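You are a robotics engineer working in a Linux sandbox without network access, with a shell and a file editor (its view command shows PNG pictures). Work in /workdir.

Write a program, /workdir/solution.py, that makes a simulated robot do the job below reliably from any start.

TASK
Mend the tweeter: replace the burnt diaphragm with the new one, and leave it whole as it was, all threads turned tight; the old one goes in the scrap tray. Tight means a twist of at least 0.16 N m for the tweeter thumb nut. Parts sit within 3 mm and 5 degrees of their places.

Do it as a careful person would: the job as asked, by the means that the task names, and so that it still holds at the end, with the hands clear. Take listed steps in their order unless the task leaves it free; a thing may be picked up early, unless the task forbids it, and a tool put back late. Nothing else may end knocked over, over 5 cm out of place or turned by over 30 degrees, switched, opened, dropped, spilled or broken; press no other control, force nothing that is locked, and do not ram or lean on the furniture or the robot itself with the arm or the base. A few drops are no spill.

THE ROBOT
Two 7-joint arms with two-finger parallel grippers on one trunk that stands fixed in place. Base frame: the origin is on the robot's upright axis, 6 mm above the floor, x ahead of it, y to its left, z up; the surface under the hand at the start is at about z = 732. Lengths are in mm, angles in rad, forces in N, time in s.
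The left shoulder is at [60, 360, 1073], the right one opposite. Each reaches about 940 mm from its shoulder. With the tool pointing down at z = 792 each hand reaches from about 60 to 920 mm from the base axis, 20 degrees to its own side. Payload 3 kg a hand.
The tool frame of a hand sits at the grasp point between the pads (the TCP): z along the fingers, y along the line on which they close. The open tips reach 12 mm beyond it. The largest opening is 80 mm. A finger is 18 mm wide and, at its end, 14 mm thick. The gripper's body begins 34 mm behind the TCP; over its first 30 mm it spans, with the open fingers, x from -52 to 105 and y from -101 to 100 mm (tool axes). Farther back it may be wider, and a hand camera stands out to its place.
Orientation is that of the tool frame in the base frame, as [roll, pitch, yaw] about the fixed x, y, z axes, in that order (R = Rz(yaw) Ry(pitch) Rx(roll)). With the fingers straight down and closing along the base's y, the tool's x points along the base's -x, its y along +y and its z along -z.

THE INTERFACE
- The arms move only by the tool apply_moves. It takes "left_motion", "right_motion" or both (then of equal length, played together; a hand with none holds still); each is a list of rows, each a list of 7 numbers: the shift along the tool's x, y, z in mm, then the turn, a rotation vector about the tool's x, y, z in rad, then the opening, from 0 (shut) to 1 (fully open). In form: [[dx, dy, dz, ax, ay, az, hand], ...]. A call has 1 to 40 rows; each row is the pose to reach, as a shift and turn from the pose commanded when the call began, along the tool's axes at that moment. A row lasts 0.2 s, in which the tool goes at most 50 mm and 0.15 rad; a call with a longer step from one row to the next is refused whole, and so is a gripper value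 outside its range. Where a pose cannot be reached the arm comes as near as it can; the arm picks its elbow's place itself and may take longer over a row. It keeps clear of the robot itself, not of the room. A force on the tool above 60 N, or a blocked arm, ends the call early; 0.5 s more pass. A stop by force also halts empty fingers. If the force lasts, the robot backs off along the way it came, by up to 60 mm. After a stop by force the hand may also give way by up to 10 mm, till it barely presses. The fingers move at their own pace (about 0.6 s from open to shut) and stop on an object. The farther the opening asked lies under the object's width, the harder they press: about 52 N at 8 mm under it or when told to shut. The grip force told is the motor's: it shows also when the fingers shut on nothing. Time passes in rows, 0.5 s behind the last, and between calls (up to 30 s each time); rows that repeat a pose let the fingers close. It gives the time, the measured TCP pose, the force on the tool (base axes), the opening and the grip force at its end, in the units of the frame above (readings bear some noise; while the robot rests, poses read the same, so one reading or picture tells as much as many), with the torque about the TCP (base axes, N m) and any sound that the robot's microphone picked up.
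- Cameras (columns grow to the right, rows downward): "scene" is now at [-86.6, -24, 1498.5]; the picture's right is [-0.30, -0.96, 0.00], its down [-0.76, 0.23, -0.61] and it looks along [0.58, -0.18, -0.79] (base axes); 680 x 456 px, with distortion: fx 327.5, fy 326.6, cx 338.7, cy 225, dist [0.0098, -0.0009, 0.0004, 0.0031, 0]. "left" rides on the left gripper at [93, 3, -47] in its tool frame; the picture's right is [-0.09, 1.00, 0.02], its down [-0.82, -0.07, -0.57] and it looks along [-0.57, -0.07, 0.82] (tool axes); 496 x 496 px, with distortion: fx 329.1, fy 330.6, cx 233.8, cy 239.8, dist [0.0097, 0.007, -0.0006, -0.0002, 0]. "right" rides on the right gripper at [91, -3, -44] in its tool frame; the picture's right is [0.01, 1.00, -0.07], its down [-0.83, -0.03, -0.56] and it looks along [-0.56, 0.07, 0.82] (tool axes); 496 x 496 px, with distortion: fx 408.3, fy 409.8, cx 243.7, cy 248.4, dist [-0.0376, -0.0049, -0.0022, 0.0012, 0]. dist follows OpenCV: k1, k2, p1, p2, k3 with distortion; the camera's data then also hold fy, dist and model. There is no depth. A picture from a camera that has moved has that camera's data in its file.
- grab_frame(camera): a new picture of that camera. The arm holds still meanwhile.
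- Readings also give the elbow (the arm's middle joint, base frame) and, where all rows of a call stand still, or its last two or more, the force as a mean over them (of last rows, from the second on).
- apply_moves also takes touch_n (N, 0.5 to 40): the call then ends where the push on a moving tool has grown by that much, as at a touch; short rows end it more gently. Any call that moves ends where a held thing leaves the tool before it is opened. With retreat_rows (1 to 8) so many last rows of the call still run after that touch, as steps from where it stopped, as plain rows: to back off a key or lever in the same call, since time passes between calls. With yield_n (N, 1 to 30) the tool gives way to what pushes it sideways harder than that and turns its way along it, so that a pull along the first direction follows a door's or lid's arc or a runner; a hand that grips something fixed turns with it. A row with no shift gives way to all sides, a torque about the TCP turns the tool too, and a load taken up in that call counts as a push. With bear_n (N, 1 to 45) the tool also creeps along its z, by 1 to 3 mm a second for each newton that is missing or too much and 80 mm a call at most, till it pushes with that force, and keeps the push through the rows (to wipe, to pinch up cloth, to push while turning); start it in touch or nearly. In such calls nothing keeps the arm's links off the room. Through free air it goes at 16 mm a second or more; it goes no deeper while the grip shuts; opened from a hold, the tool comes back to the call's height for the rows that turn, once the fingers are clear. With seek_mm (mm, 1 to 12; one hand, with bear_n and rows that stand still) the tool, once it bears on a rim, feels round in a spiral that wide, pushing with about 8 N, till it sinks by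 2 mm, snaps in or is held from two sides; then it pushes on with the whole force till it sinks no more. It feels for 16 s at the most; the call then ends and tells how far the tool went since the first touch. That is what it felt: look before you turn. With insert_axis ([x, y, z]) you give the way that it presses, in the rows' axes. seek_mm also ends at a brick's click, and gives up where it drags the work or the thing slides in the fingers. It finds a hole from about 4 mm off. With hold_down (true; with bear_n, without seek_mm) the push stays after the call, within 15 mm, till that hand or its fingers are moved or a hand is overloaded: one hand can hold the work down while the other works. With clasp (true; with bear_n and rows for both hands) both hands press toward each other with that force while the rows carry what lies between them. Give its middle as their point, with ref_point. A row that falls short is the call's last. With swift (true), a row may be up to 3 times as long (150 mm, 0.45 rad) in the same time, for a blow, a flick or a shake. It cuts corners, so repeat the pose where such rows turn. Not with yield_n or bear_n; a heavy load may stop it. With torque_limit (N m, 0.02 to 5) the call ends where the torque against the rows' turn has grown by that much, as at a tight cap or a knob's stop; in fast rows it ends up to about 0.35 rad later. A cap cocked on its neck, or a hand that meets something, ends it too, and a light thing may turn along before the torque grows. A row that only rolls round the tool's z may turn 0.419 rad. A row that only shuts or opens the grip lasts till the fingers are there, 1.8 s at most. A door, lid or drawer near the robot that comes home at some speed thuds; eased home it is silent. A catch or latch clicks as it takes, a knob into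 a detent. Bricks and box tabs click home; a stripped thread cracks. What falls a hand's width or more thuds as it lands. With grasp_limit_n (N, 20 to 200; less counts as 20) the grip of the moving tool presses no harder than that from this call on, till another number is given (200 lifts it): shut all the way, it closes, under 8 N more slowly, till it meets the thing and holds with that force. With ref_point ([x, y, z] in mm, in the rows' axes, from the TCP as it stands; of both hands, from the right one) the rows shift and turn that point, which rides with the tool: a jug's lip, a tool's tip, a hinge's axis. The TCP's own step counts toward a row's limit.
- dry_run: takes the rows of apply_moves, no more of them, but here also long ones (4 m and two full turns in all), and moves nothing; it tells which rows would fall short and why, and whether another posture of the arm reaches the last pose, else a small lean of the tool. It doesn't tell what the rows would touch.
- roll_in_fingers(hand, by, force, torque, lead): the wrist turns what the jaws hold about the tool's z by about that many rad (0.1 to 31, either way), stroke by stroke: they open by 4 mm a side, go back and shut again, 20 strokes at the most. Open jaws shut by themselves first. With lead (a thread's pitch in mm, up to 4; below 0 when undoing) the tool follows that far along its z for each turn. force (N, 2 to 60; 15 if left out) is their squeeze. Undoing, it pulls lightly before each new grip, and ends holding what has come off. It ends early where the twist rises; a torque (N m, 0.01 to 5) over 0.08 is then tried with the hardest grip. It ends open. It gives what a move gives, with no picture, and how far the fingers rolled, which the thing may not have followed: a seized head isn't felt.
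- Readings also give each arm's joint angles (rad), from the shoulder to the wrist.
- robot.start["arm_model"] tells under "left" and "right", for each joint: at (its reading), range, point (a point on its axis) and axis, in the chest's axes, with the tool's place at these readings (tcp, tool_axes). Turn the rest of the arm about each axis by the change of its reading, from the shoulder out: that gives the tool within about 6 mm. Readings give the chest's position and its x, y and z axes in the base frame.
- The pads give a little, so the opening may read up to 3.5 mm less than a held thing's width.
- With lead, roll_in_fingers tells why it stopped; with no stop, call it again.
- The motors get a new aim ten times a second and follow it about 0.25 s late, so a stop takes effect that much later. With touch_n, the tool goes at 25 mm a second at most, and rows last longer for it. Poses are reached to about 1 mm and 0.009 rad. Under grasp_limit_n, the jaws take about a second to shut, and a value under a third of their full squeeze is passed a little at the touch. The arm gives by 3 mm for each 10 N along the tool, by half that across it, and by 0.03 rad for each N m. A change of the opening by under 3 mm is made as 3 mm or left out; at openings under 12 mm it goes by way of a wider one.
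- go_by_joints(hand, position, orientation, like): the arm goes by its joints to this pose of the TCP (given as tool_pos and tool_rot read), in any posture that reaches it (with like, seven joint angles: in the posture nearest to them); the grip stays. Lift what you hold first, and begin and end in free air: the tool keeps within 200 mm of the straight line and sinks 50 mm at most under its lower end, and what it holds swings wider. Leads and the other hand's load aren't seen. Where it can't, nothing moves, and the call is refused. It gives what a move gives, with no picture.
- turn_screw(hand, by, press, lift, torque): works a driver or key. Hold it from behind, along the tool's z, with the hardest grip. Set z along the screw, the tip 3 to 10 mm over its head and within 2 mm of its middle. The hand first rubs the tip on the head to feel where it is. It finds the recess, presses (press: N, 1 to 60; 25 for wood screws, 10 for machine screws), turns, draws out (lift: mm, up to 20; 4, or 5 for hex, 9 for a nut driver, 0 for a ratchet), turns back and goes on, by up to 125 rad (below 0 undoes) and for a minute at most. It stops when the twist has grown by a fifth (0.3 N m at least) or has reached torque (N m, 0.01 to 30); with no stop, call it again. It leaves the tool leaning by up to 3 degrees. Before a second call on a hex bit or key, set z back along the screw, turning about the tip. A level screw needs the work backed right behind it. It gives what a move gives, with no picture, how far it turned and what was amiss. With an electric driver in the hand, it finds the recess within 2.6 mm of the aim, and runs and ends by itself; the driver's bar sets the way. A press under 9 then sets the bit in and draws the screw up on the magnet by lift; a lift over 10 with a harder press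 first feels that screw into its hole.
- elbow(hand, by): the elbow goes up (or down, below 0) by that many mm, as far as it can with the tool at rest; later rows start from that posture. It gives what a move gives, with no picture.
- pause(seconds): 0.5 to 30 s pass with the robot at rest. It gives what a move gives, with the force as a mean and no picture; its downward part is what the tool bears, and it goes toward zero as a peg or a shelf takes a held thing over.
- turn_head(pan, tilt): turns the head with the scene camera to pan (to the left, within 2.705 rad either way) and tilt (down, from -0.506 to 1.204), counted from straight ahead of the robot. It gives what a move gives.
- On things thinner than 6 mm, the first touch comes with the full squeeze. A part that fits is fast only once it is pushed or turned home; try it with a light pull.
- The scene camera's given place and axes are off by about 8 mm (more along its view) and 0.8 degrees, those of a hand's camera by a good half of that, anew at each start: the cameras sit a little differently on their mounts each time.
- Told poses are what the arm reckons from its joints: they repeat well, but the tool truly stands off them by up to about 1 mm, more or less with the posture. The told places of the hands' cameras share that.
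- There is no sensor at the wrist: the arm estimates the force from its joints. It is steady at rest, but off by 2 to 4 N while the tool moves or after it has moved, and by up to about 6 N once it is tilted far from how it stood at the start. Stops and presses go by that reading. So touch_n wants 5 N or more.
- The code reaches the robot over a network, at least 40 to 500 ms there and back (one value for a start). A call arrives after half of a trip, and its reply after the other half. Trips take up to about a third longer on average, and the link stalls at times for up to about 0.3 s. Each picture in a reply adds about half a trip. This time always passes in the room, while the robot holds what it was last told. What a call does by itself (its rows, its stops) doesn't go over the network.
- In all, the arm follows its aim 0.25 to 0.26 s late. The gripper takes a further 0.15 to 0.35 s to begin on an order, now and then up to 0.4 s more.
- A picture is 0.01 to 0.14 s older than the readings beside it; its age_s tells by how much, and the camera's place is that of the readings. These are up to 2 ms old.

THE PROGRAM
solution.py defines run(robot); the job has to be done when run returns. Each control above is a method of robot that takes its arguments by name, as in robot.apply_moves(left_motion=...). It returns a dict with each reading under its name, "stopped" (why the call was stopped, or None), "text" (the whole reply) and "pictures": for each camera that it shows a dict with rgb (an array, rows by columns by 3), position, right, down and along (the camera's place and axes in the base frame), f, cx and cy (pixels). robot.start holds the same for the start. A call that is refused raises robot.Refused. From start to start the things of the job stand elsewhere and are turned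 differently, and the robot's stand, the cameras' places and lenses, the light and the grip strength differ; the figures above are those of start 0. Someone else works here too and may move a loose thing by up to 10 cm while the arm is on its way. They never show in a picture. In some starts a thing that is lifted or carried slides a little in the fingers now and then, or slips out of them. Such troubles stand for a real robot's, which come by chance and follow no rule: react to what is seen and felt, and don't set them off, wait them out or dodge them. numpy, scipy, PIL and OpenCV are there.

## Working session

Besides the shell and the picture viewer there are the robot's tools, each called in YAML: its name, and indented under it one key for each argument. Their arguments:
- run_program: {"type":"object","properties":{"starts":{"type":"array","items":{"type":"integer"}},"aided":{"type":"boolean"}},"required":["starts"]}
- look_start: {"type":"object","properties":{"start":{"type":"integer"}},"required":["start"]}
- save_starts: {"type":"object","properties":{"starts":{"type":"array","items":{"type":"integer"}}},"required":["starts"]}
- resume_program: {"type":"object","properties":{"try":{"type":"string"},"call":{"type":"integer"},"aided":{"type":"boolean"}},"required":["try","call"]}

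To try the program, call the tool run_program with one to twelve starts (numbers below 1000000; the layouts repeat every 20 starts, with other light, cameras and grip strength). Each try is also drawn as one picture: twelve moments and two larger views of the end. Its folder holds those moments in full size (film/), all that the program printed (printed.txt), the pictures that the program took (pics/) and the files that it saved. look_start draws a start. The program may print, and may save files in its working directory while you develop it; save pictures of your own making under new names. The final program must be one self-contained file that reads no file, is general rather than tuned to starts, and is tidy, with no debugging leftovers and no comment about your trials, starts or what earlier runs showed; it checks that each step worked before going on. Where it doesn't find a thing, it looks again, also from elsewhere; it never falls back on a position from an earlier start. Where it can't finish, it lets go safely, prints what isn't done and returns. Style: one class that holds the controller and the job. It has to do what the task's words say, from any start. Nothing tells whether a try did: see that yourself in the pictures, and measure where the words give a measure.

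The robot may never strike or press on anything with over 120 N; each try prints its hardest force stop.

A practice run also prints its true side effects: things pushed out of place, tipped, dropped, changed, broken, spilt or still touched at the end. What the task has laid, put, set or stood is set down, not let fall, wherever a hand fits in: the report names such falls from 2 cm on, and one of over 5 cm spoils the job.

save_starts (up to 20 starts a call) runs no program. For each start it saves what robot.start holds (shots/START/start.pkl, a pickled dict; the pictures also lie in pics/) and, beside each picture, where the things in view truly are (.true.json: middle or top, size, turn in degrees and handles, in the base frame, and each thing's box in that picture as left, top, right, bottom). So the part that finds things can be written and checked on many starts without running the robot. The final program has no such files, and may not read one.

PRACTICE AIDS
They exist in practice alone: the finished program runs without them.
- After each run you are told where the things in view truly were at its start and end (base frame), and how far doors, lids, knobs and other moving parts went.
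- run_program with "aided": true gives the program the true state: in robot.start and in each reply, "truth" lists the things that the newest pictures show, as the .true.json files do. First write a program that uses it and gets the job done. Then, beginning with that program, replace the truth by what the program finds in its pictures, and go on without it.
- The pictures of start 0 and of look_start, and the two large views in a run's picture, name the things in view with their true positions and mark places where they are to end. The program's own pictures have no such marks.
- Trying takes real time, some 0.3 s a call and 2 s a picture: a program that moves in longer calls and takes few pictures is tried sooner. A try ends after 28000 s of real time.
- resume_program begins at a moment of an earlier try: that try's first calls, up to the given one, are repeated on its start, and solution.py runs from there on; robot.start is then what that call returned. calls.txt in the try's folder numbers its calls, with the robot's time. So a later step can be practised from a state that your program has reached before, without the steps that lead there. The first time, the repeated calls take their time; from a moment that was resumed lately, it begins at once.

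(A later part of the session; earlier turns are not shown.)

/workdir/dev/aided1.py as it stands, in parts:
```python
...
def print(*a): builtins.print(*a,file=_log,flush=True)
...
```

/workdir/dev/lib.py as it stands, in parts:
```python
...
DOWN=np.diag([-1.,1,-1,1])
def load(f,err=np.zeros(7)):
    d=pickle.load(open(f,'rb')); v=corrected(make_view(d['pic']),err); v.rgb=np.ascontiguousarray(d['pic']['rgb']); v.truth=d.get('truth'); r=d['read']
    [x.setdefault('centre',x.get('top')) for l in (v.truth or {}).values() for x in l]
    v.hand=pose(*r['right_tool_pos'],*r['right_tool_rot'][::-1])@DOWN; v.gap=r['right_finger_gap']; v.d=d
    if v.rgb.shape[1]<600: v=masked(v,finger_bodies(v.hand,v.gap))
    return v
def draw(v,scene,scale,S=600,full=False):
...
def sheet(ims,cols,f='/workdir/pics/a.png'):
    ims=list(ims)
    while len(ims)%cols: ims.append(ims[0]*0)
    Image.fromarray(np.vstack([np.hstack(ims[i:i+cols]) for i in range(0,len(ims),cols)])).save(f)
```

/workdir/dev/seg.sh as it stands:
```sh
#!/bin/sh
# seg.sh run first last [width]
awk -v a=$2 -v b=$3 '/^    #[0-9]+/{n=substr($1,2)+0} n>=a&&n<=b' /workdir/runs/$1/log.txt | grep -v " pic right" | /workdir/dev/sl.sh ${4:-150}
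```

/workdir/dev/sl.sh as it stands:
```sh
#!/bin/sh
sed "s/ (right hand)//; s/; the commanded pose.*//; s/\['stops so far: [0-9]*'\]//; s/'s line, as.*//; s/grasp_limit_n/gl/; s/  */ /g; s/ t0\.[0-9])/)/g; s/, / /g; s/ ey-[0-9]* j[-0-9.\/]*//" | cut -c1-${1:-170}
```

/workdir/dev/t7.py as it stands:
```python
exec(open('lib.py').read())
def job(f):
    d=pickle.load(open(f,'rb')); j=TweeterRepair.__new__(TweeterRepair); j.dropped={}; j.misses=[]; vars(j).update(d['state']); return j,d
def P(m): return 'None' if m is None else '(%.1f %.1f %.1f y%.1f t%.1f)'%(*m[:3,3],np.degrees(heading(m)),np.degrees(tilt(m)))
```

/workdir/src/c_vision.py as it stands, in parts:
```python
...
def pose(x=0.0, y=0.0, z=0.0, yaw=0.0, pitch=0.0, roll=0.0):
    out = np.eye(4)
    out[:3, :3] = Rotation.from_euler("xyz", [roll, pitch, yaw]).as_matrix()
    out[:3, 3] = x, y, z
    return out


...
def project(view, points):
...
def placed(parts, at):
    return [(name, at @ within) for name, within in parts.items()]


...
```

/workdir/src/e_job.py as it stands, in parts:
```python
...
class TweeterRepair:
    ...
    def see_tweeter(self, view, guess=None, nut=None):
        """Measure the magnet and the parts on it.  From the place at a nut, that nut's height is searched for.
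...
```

View /workdir/pics/a.png

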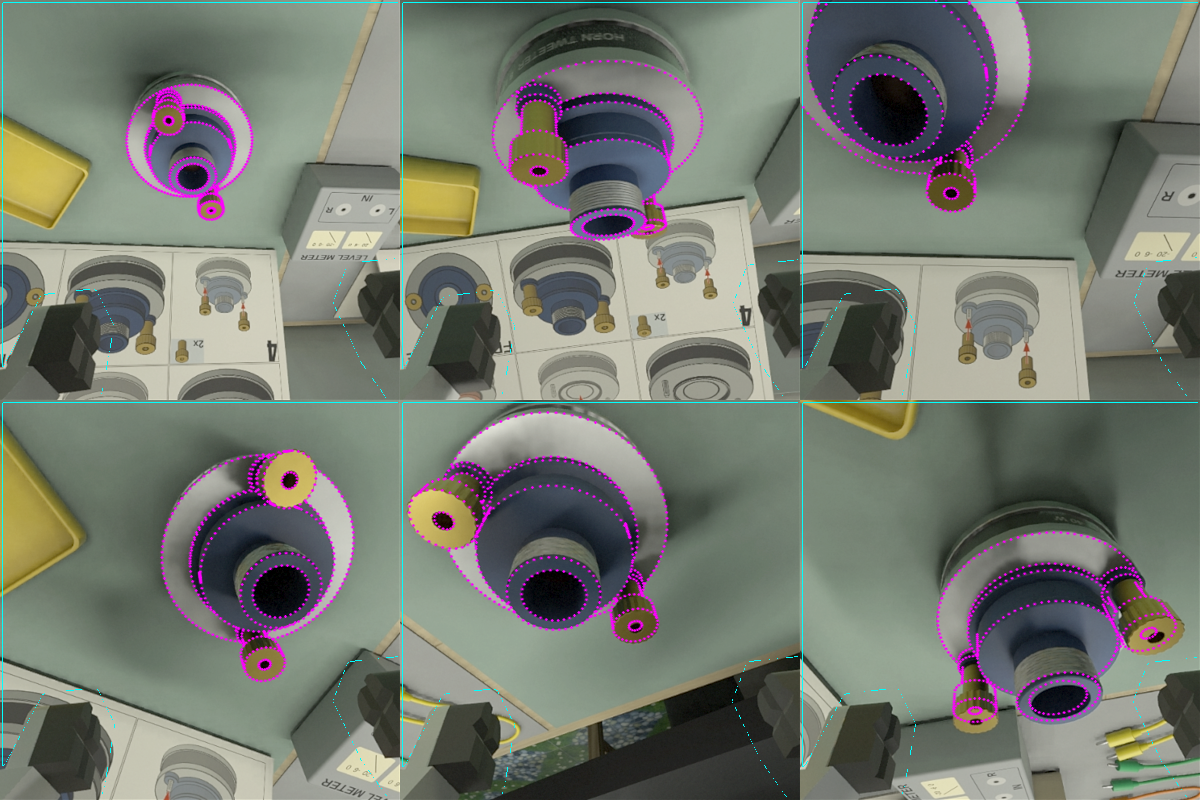

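```bash
cd /workdir/dev && cat > /tmp/v.py <<'E'
exec(open('t7.py').read())
ims=[]
for r,n,nut in (('023_start99',33,None),('023_start99',38,'first nut'),('023_start99',40,'first nut')):
    f='../runs/%s/x_%03d.pkl'%(r,n); j,d=job(f); v=load(f,j.lens); s=j.see_tweeter(v,nut=nut)
    ims.append(np.vstack([draw(v,placed(s.parts,s.pose),j.scale,496,True),np.uint8(np.dstack([v.paints['nut']*255]*3))]))
sheet(ims,3)
E
python /tmp/v.py; ./seg.sh 023_start87 545 575 130 | grep -v TRUE
```

```text
 #545 t1024 5 (489.6 -172.5 812.2 y45.3) F [-10.0 -6.1 35.0] Mz 0.17 g 19.2 37.6 
 > tw (519.4 -142.9 777.5 y45.6) 0.97 cov(-0.0 0.3 0.0)0.90 sec(0.0 -0.0 0.8)0.97
 > watch_nut [second nut] -> 0.001 RISE 0.82
 #547 t1026 5 (489.6 -172.7 807.3 y30.4) F [-5.7 -4.4 22.9] Mz 0.43 g 19.2 37.8 
 > tw (519.1 -143.0 777.5 y45.6) 0.93 cov(0.1 0.3 0.0)0.93 sec(0.0 -0.0 0.8)0.96
 > watch_nut [second nut] -> -0.000 RISE 0.83
 #549 t1029 3 (488.9 -173.0 812.3 y30.0) F [-0.2 -1.9 0.3] Mz -0.04 g 28.1 0.0 
 > twist_firmly [second nut -1 6] -> {twist:0.470 dragge:False} 
 #550 t1032 5 {'gl': 45} (489.3 -173.0 813.2 y91.2) F [-1.4 -1.1 -0.1] Mz 0.02 g 19.2 37.7 
 #551 t1034 3 (489.3 -172.9 812.2 y91.2) F [-12.1 -6.2 32.4] Mz 0.04 g 19.2 38.3 
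 #552 t1035 5 (489.3 -172.9 812.0 y76.0) F [-12.9 -5.2 33.1] Mz 0.13 g 19.2 38.3 
 > tw (519.5 -142.9 777.5 y44.5) 0.92 cov(-0.0 0.2 0.0)0.89 sec(0.0 -0.0 0.8)0.93
 > watch_nut [second nut] -> -0.019 RISE 0.80
 #554 t1038 5 (489.5 -172.8 812.0 y60.6) F [-12.6 -7.0 33.1] Mz 0.2 g 19.2 37.9 
 > tw (519.8 -143.1 777.5 y44.6) 0.96 cov(-0.1 0.2 0.0)0.96 sec(0.0 -0.0 0.7)0.99
 > watch_nut [second nut] -> 0.002 RISE 0.68
 #556 t1040 3 (489.6 -173.1 813.2 y60.6) F [-2.2 -1.9 -0.4] Mz 0.03 g 28.1 0.0 
 > twist_firmly [second nut -1 2] -> {twist:0.170 dragge:False} 
 #557 t1044 4 {'gl': 45} (489.9 -172.6 811.9 y90.5) F [-2.5 -1.3 0.8] Mz 0.01 g 19.2 37.7 
 #558 t1045 3 (490.0 -172.6 811.8 y90.4) F [-14.6 -6.9 35.5] Mz 0.0 g 19.2 38.6 
 #559 t1046 5 (489.9 -172.3 810.4 y75.7) F [-13.2 -5.8 31.8] Mz 0.09 g 19.2 38.8 
 > tw (520.2 -142.8 777.5 y44.8) 0.91 cov(-0.0 0.2 0.0)0.93 sec(0.0 -0.0 0.8)0.94
 > watch_nut [second nut] -> 0.002 RISE 0.77
 #561 t1049 5 (490.2 -172.2 810.4 y60.6) F [-11.3 -4.5 31.0] Mz 0.34 g 19.2 38.3 
 > tw (520.2 -142.9 777.5 y44.9) 0.93 cov(-0.1 0.2 0.0)0.93 sec(0.0 -0.0 0.6)0.97
 > watch_nut [second nut] -> 0.002 RISE 0.62
 #563 t1052 3 (489.3 -173.1 812.5 y60.0) F [-0.3 -1.0 0.3] Mz 0.21 g 28.5 0.1 
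 > twist_firmly [second nut -1 2] -> {twist:0.130 dragge:False} 
 #564 t1054 4 {'gl': 45} (490.0 -172.1 811.3 y90.7) F [-3.1 -0.2 1.6] Mz 0.08 g 19.6 37.8 
 #565 t1056 3 (490.1 -172.0 810.5 y90.6) F [-15.2 -6.1 33.8] Mz 0.29 g 19.6 38.3 
 #566 t1057 5 (490.4 -172.0 810.4 y75.5) F [-13.0 -7.2 32.4] Mz 0.12 g 19.2 38.1 
 > tw (520.4 -143.2 777.5 y44.8) 0.93 cov(-0.0 0.2 0.0)0.92 sec(0.0 -0.0 0.6)0.93
 > watch_nut [second nut] -> -0.001 RISE 0.64
 #568 t1060 5 (490.9 -172.1 810.3 y60.6 t1.0) F [-12.2 -5.4 32.6] Mz 0.14 g 19.2 38.0 
 > tw (520.3 -143.4 777.5 y45.0) 0.96 cov(-0.0 0.2 0.0)0.92 sec(0.0 -0.0 0.5)1.00
 > watch_nut [second nut] -> 0.003 RISE 0.52
 #570 t1062 5 (491.4 -171.7 806.4 y51.9) F [-2.2 -1.1 -0.6] Mz 0.23 g 20.0 41.1 stopped in row 5: the force on the tool passed its
!! SETBACK the arm was stopped in row 5: the force on the tool passed its limit at 60 N (the readings are from after the stop)
 #571 t1063 2 (491.4 -171.7 806.4 y51.9) F [-1.4 -1.6 -1.6] Mz 0.24 g 28.9 0.0 ['stops so far: 1 the hardest at 60 N']
 #572 t1065 5 (491.2 -172.4 902.6 y51.9) F [0.1 -0.8 2.0] Mz -0.02 g 28.9 0.0 ['stops so far: 1 the hardest at 60 N']
== screw_on [second nut] real 1538
== reach [second nut 8 0.800] real 1538
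 #573 t1066 0 {'J': 1} (491.3 -172.3 902.4 y51.9) F [-0.1 -0.7 1.5] Mz 0.02 g 28.9 0.1 ['stops so far: 1 the hardest at 60 N']
 #574 t1068 5 (490.8 -172.8 902.5 y91.0) F [-1.4 -0.2 1.2] Mz 0.14 g 28.9 0.0 ['stops so far: 1 the hardest at 60 N']
 > tw (520.0 -143.7 777.5 y44.8) 0.99 cov(0.1 0.2 0.0)0.95 fir(-0.0 0.0 0.6)0.98 sec(-0.0 -0.0 0.4)0.98
```

View /workdir/pics/a.png

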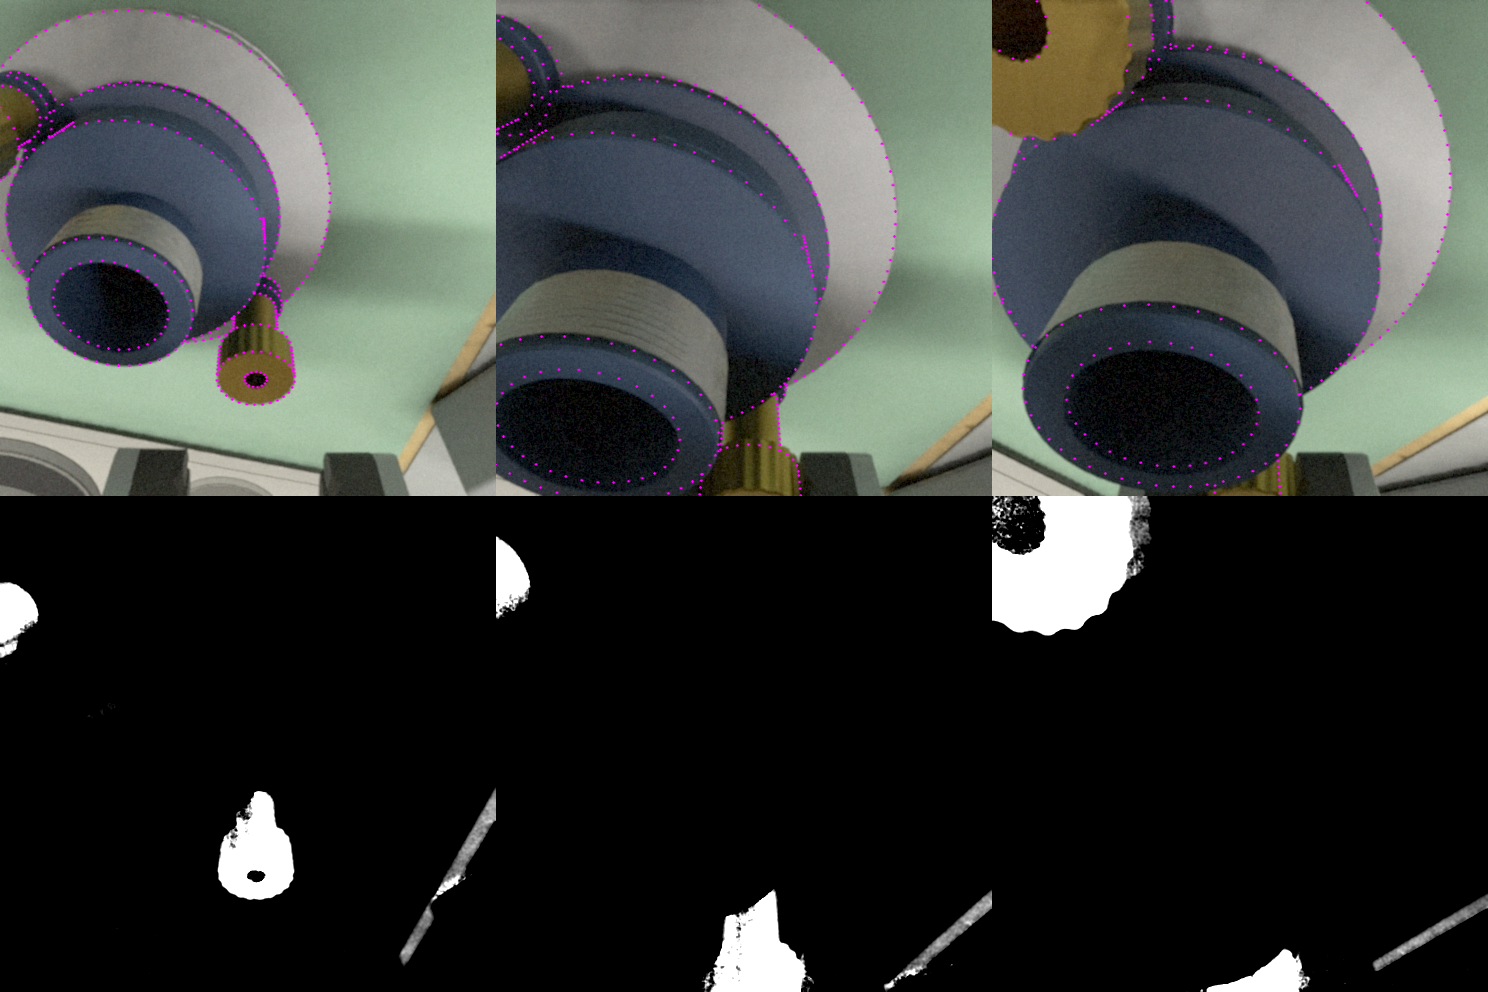

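```bash
cd /workdir/dev && cat > cams.py <<'E'
exec(open('lib.py').read())
R={}
def add(s,p,r):
    v=SimpleNamespace(camera=pose(*p['position']),focal=np.array([p['f'],p.get('fy',p['f'])]),centre=np.array([p['cx'],p['cy']]),dist=np.array(p.get('dist',np.zeros(5)))); v.camera[:3,:3]=np.array([p['right'],p['down'],p['along']]).T
    h=pose(*r['right_tool_pos'],*r['right_tool_rot'][::-1])@DOWN; c=inv(h)@v.camera; im=np.asarray(p['rgb'],float)
    R[s]=[s,p['f'],*c[:3,3],np.degrees(np.arctan2(c[0,2],-c[2,2])),np.degrees(np.arcsin(c[1,2])),*project(v,h[:3,3]),im.mean(),np.median(np.abs(cv2.Laplacian(im[...,1],-1)))]
for f in glob.glob('../shots/*/start.pkl'):
    d=pickle.load(open(f,'rb')); add(int(f.split('/')[2]),d['pictures']['right'],d)
for f in glob.glob('../runs/*/x_004.pkl')+glob.glob('../runs/*/x_005.pkl')+glob.glob('../runs/*/x_006.pkl'):
    d=pickle.load(open(f,'rb'))
    if 'read' in d and d['pic']['rgb'].shape[1]<600: add(int(f.split('start')[1].split('/')[0]),d['pic'],d['read'])
A=np.array(list(R.values())); np.set_printoptions(precision=0); print(len(A),'start f x y z pitch side u v bright noise'); print(np.percentile(A,[0,5,50,95,100],axis=0))
print('low v');print(A[np.argsort(-A[:,8])[:10]]); print('wide');print(A[np.argsort(A[:,1])[:4]]); print('side');print(A[np.argsort(-abs(A[:,7]-248))[:4]]); print('high v'); print(A[np.argsort(A[:,8])[:3]]); print('dark');print(A[np.argsort(A[:,9])[:5]]); print('bright');print(A[np.argsort(-A[:,9])[:3]]); print('noisy');print(A[np.argsort(-A[:,10]/A[:,9])[:5]])
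E
python cams.py
```

```text
70 start f x y z pitch side u v bright noise
[[  0. 302. -97.  -7.  45.  29.  -4. 178. 380.  60.   2.]
 [  3. 321. -95.  -5.  45.  30.  -4. 201. 387.  74.   2.]
 [ 34. 356. -89.  -0.  48.  34.   1. 241. 435.  97.   3.]
 [ 92. 401. -84.   6.  51.  39.   4. 292. 489. 135.   5.]
 [ 99. 411. -83.   6.  51.  39.   4. 304. 515. 145.   6.]]
low v
[[ 60. 392. -92.  -1.  49.  29.  -4. 243. 515.  88.   4.]
 [ 37. 373. -93.   6.  47.  30.   3. 178. 499.  88.   2.]
 [ 99. 396. -92.  -2.  48.  31.  -0. 251. 494. 100.   5.]
 [ 31. 406. -93.  -4.  45.  31.  -2. 295. 492.  76.   2.]
 [  3. 385. -94.  -5.  51.  30.  -1. 267. 486. 102.   4.]
 [ 77. 378. -96.  -5.  51.  30.  -3. 274. 484.  92.   3.]
 [ 23. 375. -84.  -3.  45.  29.  -2. 288. 483. 123.   2.]
 [ 63. 396. -89.  -1.  48.  30.   2. 221. 481.  98.   5.]
 [ 64. 388. -97.  -3.  51.  30.   2. 227. 481. 110.   3.]
 [ 62. 394. -94.  -7.  49.  32.   2. 230. 480. 123.   4.]]
wide
[[  7. 302. -83.   2.  45.  34.  -1. 237. 406.  75.   2.]
 [ 29. 312. -83.   1.  46.  37.   4. 233. 396.  88.   4.]
 [ 25. 315. -89.   6.  46.  35.   2. 211. 409.  87.   3.]
 [ 68. 321. -87.   2.  49.  37.   1. 250. 380.  90.   2.]]
side
[[ 37. 373. -93.   6.  47.  30.   3. 178. 499.  88.   2.]
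 [ 15. 385. -92.   5.  50.  34.   2. 189. 449.  97.   2.]
 [ 34. 340. -87.  -6.  47.  31.  -3. 304. 451.  83.   4.]
 [ 76. 346. -89.   6.  47.  35.   3. 198. 425. 127.   4.]]
high v
[[ 68. 321. -87.   2.  49.  37.   1. 250. 380.  90.   2.]
 [ 24. 330. -86.  -5.  50.  38.   1. 252. 383.  94.   2.]
 [  8. 330. -84.  -4.  47.  37.  -2. 269. 384. 103.   3.]]
dark
[[ 14. 356. -91.   1.  47.  34.   1. 239. 441.  60.   4.]
 [  5. 358. -86.   1.  46.  31.   0. 239. 450.  68.   4.]
 [ 22. 330. -85.  -2.  46.  33.  -3. 277. 420.  74.   2.]
 [ 27. 336. -94.  -4.  49.  35.   1. 247. 430.  74.   2.]
 [  0. 408. -92.  -4.  45.  34.   4. 240. 477.  74.   3.]]
bright
[[ 81. 330. -88.   1.  47.  30.   4. 221. 452. 145.   2.]
 [  6. 347. -92.   1.  47.  34.   3. 234. 438. 143.   4.]
 [ 10. 373. -87.   3.  48.  34.   1. 228. 444. 137.   3.]]
noisy
[[ 28. 391. -87.  -1.  50.  30.  -2. 241. 464.  83.   6.]
 [ 93. 329. -88.   4.  47.  30.   4. 221. 453.  75.   5.]
 [ 14. 356. -91.   1.  47.  34.   1. 239. 441.  60.   4.]
 [ 96. 324. -88.   4.  50.  33.   2. 231. 415.  82.   5.]
 [  5. 358. -86.   1.  46.  31.   0. 239. 450.  68.   4.]]
```

save_starts:
  starts: [100,101,102,103,104,105,106,107,108,109,110,111,112,113,114,115,116,117,118,119]

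```text
shots/100: start.pkl, pics/000_scene.true.json, pics/000_right.true.json, pics/000_left.true.json
shots/101: start.pkl, pics/000_scene.true.json, pics/000_right.true.json, pics/000_left.true.json
shots/102: start.pkl, pics/000_scene.true.json, pics/000_right.true.json, pics/000_left.true.json
shots/103: start.pkl, pics/000_scene.true.json, pics/000_right.true.json, pics/000_left.true.json
shots/104: start.pkl, pics/000_scene.true.json, pics/000_right.true.json, pics/000_left.true.json
shots/105: start.pkl, pics/000_scene.true.json, pics/000_right.true.json, pics/000_left.true.json
shots/106: start.pkl, pics/000_scene.true.json, pics/000_right.true.json, pics/000_left.true.json
shots/107: start.pkl, pics/000_scene.true.json, pics/000_right.true.json, pics/000_left.true.json
shots/108: start.pkl, pics/000_scene.true.json, pics/000_right.true.json, pics/000_left.true.json
shots/109: start.pkl, pics/000_scene.true.json, pics/000_right.true.json, pics/000_left.true.json
shots/110: start.pkl, pics/000_scene.true.json, pics/000_right.true.json, pics/000_left.true.json
shots/111: start.pkl, pics/000_scene.true.json, pics/000_right.true.json, pics/000_left.true.json
shots/112: start.pkl, pics/000_scene.true.json, pics/000_right.true.json, pics/000_left.true.json
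shots/113: start.pkl, pics/000_scene.true.json, pics/000_right.true.json, pics/000_left.true.json
shots/114: start.pkl, pics/000_scene.true.json, pics/000_right.true.json, pics/000_left.true.json
shots/115: start.pkl, pics/000_scene.true.json, pics/000_right.true.json, pics/000_left.true.json
shots/116: start.pkl, pics/000_scene.true.json, pics/000_right.true.json, pics/000_left.true.json
shots/117: start.pkl, pics/000_scene.true.json, pics/000_right.true.json, pics/000_left.true.json
shots/118: start.pkl, pics/000_scene.true.json, pics/000_right.true.json, pics/000_left.true.json
shots/119: start.pkl, pics/000_scene.true.json, pics/000_right.true.json, pics/000_left.true.json
```

```bash
cd /workdir/dev && for r in 90 85 95; do grep -A60 "== finish" ../runs/023_start$r/log.txt | grep -v "pic right" | ./sl.sh 110 | sed 's/ nut\[.*//' | head -22; done
```

```text
== finish [] real 1531
== reach [cover] real 1531
 #673 t1149 5 (671.0 -87.1 907.3 y86.4) F [-0.6 2.6 -1.4] Mz 0.01 g 31.5 0.1 
 #674 t1150 4 (699.0 -47.9 907.3 y55.8) F [-0.4 0.0 0.4] Mz 0.02 g 31.5 0.1 
 > tw (697.5 -49.5 782.6 y56.6) 0.97 cov(0.1 -0.1 0.0)0.92 fir(0.0 -0.0 0.8)0.98 sec(0.0 -0.0 0.5)0.94
 #676 t1152 1 (697.3 -49.9 908.3 y56.8) F [-0.5 0.6 0.0] Mz 0.0 g 51.3 0.2 
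 #677 t1154 3 (697.6 -49.4 858.7 y56.8) F [-0.5 2.0 1.1] Mz 0.08 g 51.3 0.0 
 > tw (698.2 -48.9 782.6 y56.6) 0.97 cov(0.3 -0.2 0.0)0.77 fir(0.0 -0.0 1.2)0.98 sec(-0.0 -0.0 0.9)0.87
 #679 t1157 13 {'touch_n': 8} (697.7 -48.9 824.0 y56.5) F [-0.2 1.5 1.5] Mz 0.1 g 51.3 0.1 
 #680 t1158 2 {'gl': 45} (697.9 -49.9 824.3 y56.4) F [2.4 2.0 0.6] Mz 0.07 g 36.4 35.8 
 #681 t1161 10 (694.2 -55.7 824.2 y67.0) F [3.1 16.8 0.8] Mz 0.04 g 35.9 33.5 
 TRUE mag[695 -52 742 y-123 t0] cov[695 -53 780 y-123 t0] new[695 -52 780 y40 t0]
 #682 t1163 2 (694.0 -55.6 824.0 y67.2) F [0.4 1.3 0.8] Mz 0.03 g 44.9 0.0 
 TRUE mag[695 -52 742 y-122 t0] cov[695 -52 780 y-123 t0]
 #683 t1165 5 (695.5 -63.6 907.8 y66.7) F [-0.8 -0.1 0.1] Mz 0.08 g 44.9 0.1 
 #684 t1166 1 (695.5 -63.4 907.9 y67.3) F [0.7 0.1 1.0] Mz 0.08 g 44.9 0.0 
 > tw (694.7 -52.2 782.6 y57.8) 0.99 cov(0.2 -0.1 0.0)0.92 fir(0.0 -0.0 0.9)0.96 sec(-0.0 -0.0 0.5)0.94
 #686 t1168 2 (694.4 -52.7 907.0 y58.0) F [-0.6 -0.3 -0.9] Mz 0.03 g 44.9 0.0 
 > tw (695.0 -52.2 782.6 y57.9) 0.98 cov(0.1 -0.1 0.0)0.88 fir(0.0 -0.0 0.9)0.96 sec(-0.0 -0.0 0.6)0.95
 > sits_well [cover] -> True 
 #688 t1170 5 (695.0 -52.7 988.1 y57.9) F [-1.0 1.1 -0.4] Mz -0.05 g 44.9 0.1 
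END real 1560 cpu 122
== finish [] real 1752
== reach [cover] real 1752
 #600 t1160 5 (547.8 -155.4 903.8 y68.1) F [0.9 0.3 0.3] Mz -0.01 g 28.8 0.1 
 #601 t1160 2 (573.0 -122.2 902.2 y52.0) F [0.1 -0.6 0.7] Mz 0.0 g 28.8 0.1 
 > tw (573.2 -121.3 778.0 y52.8) 0.96 cov(0.4 -0.3 0.0)0.87 fir(0.0 -0.0 0.6)0.94 sec(-0.0 -0.0 0.0)0.85
 #603 t1162 0 {'J': 1} (573.3 -122.8 902.1 y52.2) F [-0.4 -0.2 0.1] Mz -0.1 g 28.8 0.0 
 #604 t1163 1 (573.5 -121.8 903.0 y52.7) F [0.4 -0.3 0.4] Mz -0.08 g 47.9 0.0 
 #605 t1165 3 (572.9 -120.6 849.4 y52.7) F [0.1 0.3 0.2] Mz 0.0 g 47.9 0.0 
 > tw (572.9 -121.6 778.0 y52.6) 0.99 cov(0.4 -0.4 0.0)0.85 fir(0.0 -0.0 0.9)0.87 sec(-0.0 -0.0 0.2)0.83
 #607 t1168 13 {'touch_n': 8} (573.8 -122.0 814.3 y52.7) F [0.9 -0.7 0.3] Mz 0.11 g 47.9 0.1 
 #608 t1170 2 {'gl': 45} (573.1 -121.6 814.4 y52.7) F [-1.4 -0.7 0.3] Mz 0.22 g 33.0 37.3 
 #609 t1173 10 (567.9 -125.8 817.4 y58.1) F [3.5 16.2 1.6] Mz -0.14 g 33.0 38.1 
 TRUE mag[569 -122 743 y-123 t4] cov[569 -124 777 y-123 t4] new[569 -124 779 y117 t4]
 #610 t1175 2 (568.1 -124.8 816.5 y58.5) F [1.1 0.2 0.3] Mz 0.02 g 42.0 0.1 
 TRUE mag[569 -120 744 y-122 t0] cov[570 -120 778 y-122 t0] new[569 -120 778 y118 t0]
 #611 t1177 5 (566.4 -133.5 900.9 y58.5) F [1.1 -0.8 -0.7] Mz -0.11 g 42.0 0.0 
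 #612 t1178 1 (566.1 -133.4 903.0 y58.0) F [0.6 0.3 0.2] Mz -0.1 g 42.0 0.0 
 > tw (569.3 -120.5 778.0 y57.6) 0.97 cov(0.4 -0.4 0.0)0.90 fir(0.0 -0.0 0.7)0.95 sec(-0.0 0.0 0.2)0.86
 #614 t1180 1 (569.7 -121.5 902.7 y57.6) F [-0.1 -0.6 1.1] Mz -0.04 g 42.0 0.1 
 > tw (569.4 -120.4 778.0 y57.7) 0.99 cov(0.3 -0.3 0.0)0.86 fir(0.0 -0.0 0.6)0.94 sec(-0.0 -0.0 0.0)0.87
 > sits_well [cover] -> True 
 #616 t1182 5 (569.4 -121.3 983.1 y57.6) F [0.0 -1.3 0.1] Mz -0.13 g 42.0 0.1 
== finish [] real 1543
== reach [cover] real 1543
 #665 t1195 5 (608.7 -35.3 894.6 y65.7) F [-0.6 1.9 -2.5] Mz 0.07 g 31.3 0.0 
 #666 t1197 4 (647.7 -7.0 892.8 y35.1) F [-1.1 0.9 -1.0] Mz 0.05 g 31.3 0.0 
 > tw (647.1 -7.9 769.0 y35.2) 0.99 cov(-0.4 0.4 0.0)0.91 fir(0.0 -0.0 0.8)0.97 sec(-0.0 -0.0 0.1)0.92
 #668 t1198 1 (647.5 -8.2 894.2 y35.3) F [-0.6 1.2 -1.1] Mz 0.06 g 51.3 0.0 
 #669 t1200 3 (647.1 -7.6 845.6 y35.3) F [0.4 0.9 -1.5] Mz 0.05 g 51.3 0.1 
 > tw (646.9 -7.9 769.0 y35.2) 0.97 cov(-0.4 0.3 0.0)0.90 fir(-0.0 -0.0 0.5)0.95 sec(-0.0 -0.0 -0.1)0.91
 #671 t1203 13 {'touch_n': 8} (646.9 -7.8 810.1 y34.8) F [0.4 0.9 0.0] Mz 0.13 g 51.3 0.0 
 #672 t1205 2 {'gl': 45} (647.0 -7.9 810.0 y34.8) F [1.0 1.2 0.0] Mz 0.02 g 36.5 36.9 
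 #673 t1207 5 (648.8 -6.3 810.1 y41.8) F [-11.8 -7.8 3.1] Mz 0.09 g 36.4 35.3 
 #674 t1208 2 (648.8 -6.3 810.2 y41.8) F [-0.7 1.2 -0.7] Mz 0.18 g 45.4 0.1 
 #675 t1210 5 (650.8 -3.9 893.3 y41.8) F [-0.5 1.3 -1.5] Mz 0.01 g 45.4 0.0 
 #676 t1211 1 (652.3 -3.5 895.1 y42.3) F [-0.4 2.1 -1.1] Mz 0.09 g 45.4 0.0 
 > tw (647.0 -7.9 769.0 y35.1) 0.98 cov(-0.4 0.4 0.0)0.88 fir(0.0 -0.0 0.7)0.91 sec(-0.0 0.0 -0.0)0.99
 > sits_well [cover] -> True 
 #678 t1213 4 (651.1 -3.3 973.7 y42.3) F [0.0 1.6 -1.0] Mz 0.08 g 45.4 0.1 
END real 1567 cpu 115
```

```bash
cd /workdir/dev && ./seg.sh 023_start87 600 675 100 | grep -v "TRUE\|> tw \|watch_nut" | sed "s/\['stops.*//"
```

```text
 #600 t1105 5 (491.6 -173.0 811.5 y76.3) F [-12.9 -8.4 36.1] Mz 0.05 g 19.2 38.1 
 #602 t1108 5 (491.7 -173.0 811.4 y60.8) F [-13.8 -8.4 34.7] Mz -0.06 g 19.2 37.9 
 #604 t1110 5 (492.0 -172.8 811.4 y45.8) F [-12.2 -7.0 32.9] Mz 0.2 g 19.2 38.3 
 #606 t1112 5 (492.8 -172.3 811.4 y30.4) F [-8.4 -5.3 30.8] Mz 0.09 g 19.2 38.6 
 #608 t1115 5 (493.9 -172.2 811.2 y15.1) F [-5.0 -5.2 30.5] Mz 0.38 g 19.6 39.5 
 #610 t1118 3 (491.8 -172.7 812.4 y15.0) F [-1.1 -1.2 -0.7] Mz 0.2 g 28.5 0.0 
 > twist_firmly [second nut -1 6] -> {twist:0.180 dragge:False} 
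 #611 t1121 6 {'gl': 45} (491.2 -173.5 811.8 y91.4) F [-1.7 -0.7 0.2] Mz -0.06 g 19.2 37.8 
 #612 t1122 3 (491.2 -173.5 811.6 y91.3) F [-13.4 -6.5 35.5] Mz -0.1 g 19.2 37.3 
 #613 t1124 5 (491.5 -173.1 810.4 y84.5) F [-3.2 -1.5 1.5] Mz 0.13 g 19.6 37.9 stopped in row 4: the
!! SETBACK the arm was stopped in row 4: the force on the tool passed its limit at 88 N (the reading
 #614 t1125 2 (491.9 -172.9 810.5 y84.4) F [0.1 -1.3 1.9] Mz 0.19 g 28.5 0.3 
 #615 t1127 5 (492.3 -172.7 901.9 y84.4) F [-0.8 1.2 -0.9] Mz 0.1 g 28.5 0.1 
== screw_on [second nut] real 1667
== reach [second nut 8 0.800] real 1667
 #616 t1128 2 (491.9 -173.0 902.5 y91.4) F [-1.7 -0.6 0.9] Mz 0.12 g 28.5 0.0 
 #618 t1129 1 (491.6 -174.2 902.5 y91.3) F [-2.4 -0.3 0.6] Mz 0.1 g 28.5 0.1 
 #619 t1130 3 (491.4 -174.0 847.3 y91.4) F [-1.5 -2.0 0.7] Mz 0.17 g 28.5 0.0 
 #621 t1134 13 {'touch_n': 8} (492.2 -174.3 810.9 y90.9) F [-0.1 -2.4 0.5] Mz 0.16 g 28.5 0.1 ['stop
 #622 t1136 3 {'gl': 20} (491.1 -173.7 812.5 y91.3) F [-0.4 -1.6 -0.1] Mz -0.01 g 20.0 18.0 
 #624 t1138 2 (491.1 -173.7 812.5 y91.3) F [-0.5 -1.6 -0.1] Mz 0.02 g 28.9 0.0 
 #625 t1141 3 {'gl': 45} (491.4 -172.8 811.5 y90.7) F [-0.4 -1.1 -0.1] Mz 0.02 g 19.2 37.2 
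 #626 t1142 3 (491.4 -172.8 811.4 y90.6) F [-12.6 -7.2 35.2] Mz -0.02 g 19.6 36.7 
 #627 t1144 5 (491.8 -171.0 810.4 y76.2) F [-11.2 -2.9 32.2] Mz 0.33 g 19.6 37.4 
 #629 t1146 3 (491.7 -173.0 811.5 y75.3) F [-3.4 -0.8 0.6] Mz -0.08 g 28.5 0.1 
 > twist_firmly [second nut -1 6] -> {twist:0.410 dragge:False} 
 #630 t1149 3 {'gl': 45} (491.6 -173.1 812.2 y91.3) F [-2.9 -0.8 1.5] Mz -0.03 g 19.6 38.7 
 #631 t1150 3 (491.7 -173.0 811.7 y91.2) F [-14.5 -6.2 35.5] Mz 0.15 g 19.6 38.5 
 #632 t1152 5 (492.3 -172.2 810.4 y79.7) F [-4.6 -1.5 0.9] Mz 0.18 g 19.6 37.1 stopped in row 5: the
!! SETBACK the arm was stopped in row 5: the force on the tool passed its limit at 69 N (the reading
 #633 t1153 2 (492.6 -172.1 810.4 y79.6) F [-2.0 -1.4 1.8] Mz 0.14 g 28.5 0.1 
 #634 t1155 5 (492.2 -172.2 901.9 y79.6) F [-1.1 -1.2 -0.8] Mz -0.09 g 28.5 0.1 
== screw_on [second nut] real 1715
== reach [second nut 8 0.800] real 1715
 #635 t1156 2 (492.5 -172.8 902.8 y91.1) F [1.2 -1.3 -0.5] Mz 0.18 g 28.5 0.1 
 #637 t1157 1 (491.8 -174.9 902.5 y91.0) F [-0.7 -0.7 0.0] Mz 0.21 g 28.5 0.1 
 #638 t1159 3 (491.9 -174.1 846.6 y91.5) F [-2.1 -2.5 -0.2] Mz 0.08 g 28.5 0.1 
 #640 t1162 13 {'touch_n': 8} (491.2 -174.4 811.8 y90.9) F [-1.5 -0.9 -0.2] Mz 0.15 g 28.5 0.0 ['sto
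 #641 t1164 3 {'gl': 20} (492.3 -174.6 811.9 y91.5) F [-1.1 0.1 0.1] Mz 0.02 g 20.0 17.7 
 #643 t1166 2 (492.3 -174.5 811.9 y91.5) F [-1.2 -0.1 0.1] Mz 0.01 g 28.9 0.0 
 #644 t1169 3 {'gl': 45} (492.3 -174.5 811.9 y91.0) F [-0.3 1.1 0.7] Mz 0.06 g 19.6 37.4 
 #645 t1170 3 (492.3 -174.5 811.5 y90.9) F [-13.0 -5.4 36.1] Mz 0.02 g 19.6 38.0 
 #646 t1172 5 (492.6 -173.4 810.5 y80.0) F [-3.4 -1.5 2.6] Mz 0.18 g 19.6 37.0 stopped in row 5: the
!! SETBACK the arm was stopped in row 5: the force on the tool passed its limit at 62 N (the reading
 #647 t1173 2 (492.6 -173.4 810.6 y80.0) F [0.6 -1.4 0.2] Mz 0.14 g 28.5 0.2 
 #648 t1174 5 (492.8 -173.3 901.7 y79.9) F [-1.4 -1.8 -1.1] Mz 0.05 g 28.5 0.0 
== screw_on [second nut] real 1741
== reach [second nut 8 0.800] real 1741
 #649 t1176 2 (493.0 -173.2 903.2 y91.2) F [-0.2 -0.1 -0.5] Mz -0.07 g 28.5 0.1 
 #651 t1177 1 (492.3 -175.2 901.7 y91.6) F [-1.6 0.2 -0.5] Mz 0.1 g 28.5 0.1 
 #652 t1178 3 (493.0 -174.0 847.3 y91.7) F [-0.2 -2.7 -1.4] Mz 0.19 g 28.5 0.0 
 #654 t1182 13 {'touch_n': 8} (492.5 -175.2 811.7 y91.3) F [-2.3 -1.4 -0.8] Mz 0.12 g 28.5 0.0 ['sto
 #655 t1184 3 {'gl': 20} (492.0 -174.3 812.0 y91.2) F [-1.9 -1.7 -0.3] Mz -0.04 g 20.0 17.5 
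 #657 t1186 2 (492.1 -174.3 812.0 y91.2) F [-2.0 -2.0 -0.3] Mz -0.02 g 28.9 0.1 
 #658 t1189 3 {'gl': 45} (492.1 -174.3 810.9 y91.2) F [-2.6 -1.7 0.1] Mz -0.02 g 20.0 37.4 
 #659 t1190 3 (492.1 -174.2 810.5 y91.1) F [-13.6 -6.9 30.4] Mz -0.04 g 20.0 37.9 
 #660 t1192 5 (492.7 -171.9 810.4 y76.8) F [-10.8 -1.2 28.5] Mz 0.42 g 19.6 35.9 
 #662 t1195 3 (492.4 -173.9 811.3 y76.0) F [-2.1 -1.2 0.0] Mz 0.07 g 28.5 0.0 
 > twist_firmly [second nut -1 6] -> {twist:0.350 dragge:False} 
 #663 t1198 3 {'gl': 45} (492.2 -173.8 811.6 y91.3) F [-2.7 -1.9 0.1] Mz 0.07 g 19.6 38.1 
 #664 t1199 3 (492.3 -173.8 811.6 y91.3) F [-13.8 -7.2 33.1] Mz 0.09 g 19.6 37.8 
 #665 t1201 5 (493.0 -172.4 810.4 y76.6) F [-10.2 -1.4 31.9] Mz 0.36 g 19.6 36.8 
 #667 t1203 3 (492.6 -174.3 812.3 y76.0) F [-1.4 -0.1 1.9] Mz 0.0 g 28.5 0.0 
 > twist_firmly [second nut -1 2] -> {twist:0.360 dragge:False} 
 #668 t1206 3 {'gl': 45} (492.1 -174.9 811.5 y91.3) F [-2.5 -2.7 2.8] Mz -0.01 g 20.0 37.8 
 #669 t1207 3 (492.2 -174.8 810.6 y91.2) F [-12.9 -7.4 34.0] Mz 0.01 g 20.0 38.3 
 #670 t1209 5 (493.1 -172.7 810.1 y76.8) F [-10.9 -4.1 32.3] Mz 0.36 g 19.6 36.0 
 #672 t1212 3 (492.6 -174.7 811.6 y76.1) F [-1.9 -3.4 0.4] Mz 0.22 g 28.5 0.0 
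 > twist_firmly [second nut -1 2] -> {twist:0.140 dragge:False} 
== finish [] real 1816
== reach [cover] real 1816
 #673 t1213 5 (492.7 -174.9 902.7 y76.1) F [-0.3 -1.0 0.3] Mz 0.0 g 28.5 0.0 
 #674 t1214 4 (522.0 -146.4 902.5 y45.5) F [-2.4 -1.3 1.3] Mz -0.07 g 28.5 0.1 
```

```bash
cd /workdir && ls && ls dev src && wc -l src/* && cat src/a_head.py src/b_shapes.py
```

```text
__pycache__
dev
pics
runs
shots
solution.py
src
src_v1
src_v2
start0
dev:
aided1.py
base.py
cal.pkl
cams.py
ed.py
g1.py
geo.py
lib.py
lint.py
mk.sh
mont.py
res.py
seg.sh
show.py
sl.sh
slips.py
sum.py
t1.py
t10.py
t11.py
t2.py
t3.py
t4.py
t5.py
t6.py
t7.py
t8.py
t9.py
tt.py
tw.py
walk.py
x1.py
x2.py
x3.py
x_inj.py
x_res.py
z_dev.py
zs.py

src:
a_head.py
b_shapes.py
c_vision.py
d_map.py
e_job.py
   17 src/a_head.py
   39 src/b_shapes.py
  316 src/c_vision.py
   99 src/d_map.py
  865 src/e_job.py
 1336 total
"""Mend a horn tweeter: undo its two thumb nuts, lift off the throat cover, swap the burnt
diaphragm for the new one, and put everything together again with the nuts tight.

The head camera finds the work mat.  The right hand does the work; its camera is calibrated on
the tweeter and then measures every part before it is taken, in the fingers, and once it is put.
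Lengths are in mm and angles in rad; a pose is a 4 x 4 matrix.
"""
from contextlib import suppress
from itertools import product
from types import SimpleNamespace

import cv2
import numpy as np
from numpy.linalg import inv, norm
from scipy import ndimage
from scipy.optimize import least_squares
from scipy.spatial.transform import Rotation

# ---------------------------------------------------------------------------- the parts
# Their sizes are in hundredths of the magnet's width; the scale is measured.
PLATE = 32.4        # the magnet's top plate over the bench
STUD_OUT = 41.0     # a stud from the magnet's axis
STUD_TOP = 18.0     # a stud's tip over the plate
EAR = 5.1           # thickness of the cover's ears


def drum(radius, low, high, edges, bore=0.0, x=0.0, painted=True):
    """An upright cylinder.  Its clear edges: t(op), b(ottom), s(ides), h(ole)."""
    return SimpleNamespace(radius=radius, low=low, high=high, edges=edges, bore=bore, x=x, painted=painted)


SHAPES = {
    "magnet": [drum(50.0, -PLATE, 0.0, "t", painted=False), drum(28.0, 0.0, 2.2, "tbh", 25.2, painted=False),
               *(drum(2.7, 0.0, STUD_TOP, "st", x=x, painted=False) for x in (STUD_OUT, -STUD_OUT))],
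    "cover": [drum(35.6, 0.0, 4.8, "tb"), *(drum(8.6, 0.0, EAR, "tbh", 3.2, x) for x in (STUD_OUT, -STUD_OUT)),
              drum(31.2, 4.8, 19.7, "ts"), drum(16.2, 19.7, 41.8, "th", 11.3, painted=False)],
    "nut": [drum(6.4, 0.0, 17.5, "bsh", 2.85), drum(9.8, 17.5, 27.3, "tbsh", 2.85)],
    "diaphragm": [drum(24.7, 0.0, 10.6, "tbsh", 17.3)],
}

# A part is held by its topmost drum: the grasp point over that drum's top (mm), the squeeze (N),
# how far the fingers may lean from the upright and from the part's axis, and how far over its
# seat the part first meets the tweeter.
GRASPS = {"cover": SimpleNamespace(over=-7.0, force=45, tilt=0.85, lean=1.6, entry=STUD_TOP),
          "nut": SimpleNamespace(over=1.0, force=40, tilt=0.42, lean=3.9, entry=STUD_TOP - EAR),
          "diaphragm": SimpleNamespace(over=6.0, force=25, tilt=0.42, lean=3.9, entry=2.2)}
# The bulk of a thing: the height of its middle over its foot, and its radius.
BULKS = {kind: SimpleNamespace(middle=middle, radius=radius) for kind, middle, radius in (
    ("tweeter", 55, 32), ("magnet", 25, 50), ("cover", 16, 32), ("nut", 15, 11), ("diaphragm", 5.3, 25),
    ("tray", 10, 45))}
TRAY_FLOOR, TRAY_RIM, TRAY_HALF = 4.0, 22.0, 58.0       # the scrap tray, roughly, in mm
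NUTS = {"first nut": STUD_OUT, "second nut": -STUD_OUT}


def kind_of(name):
    return name.split()[-1]
```

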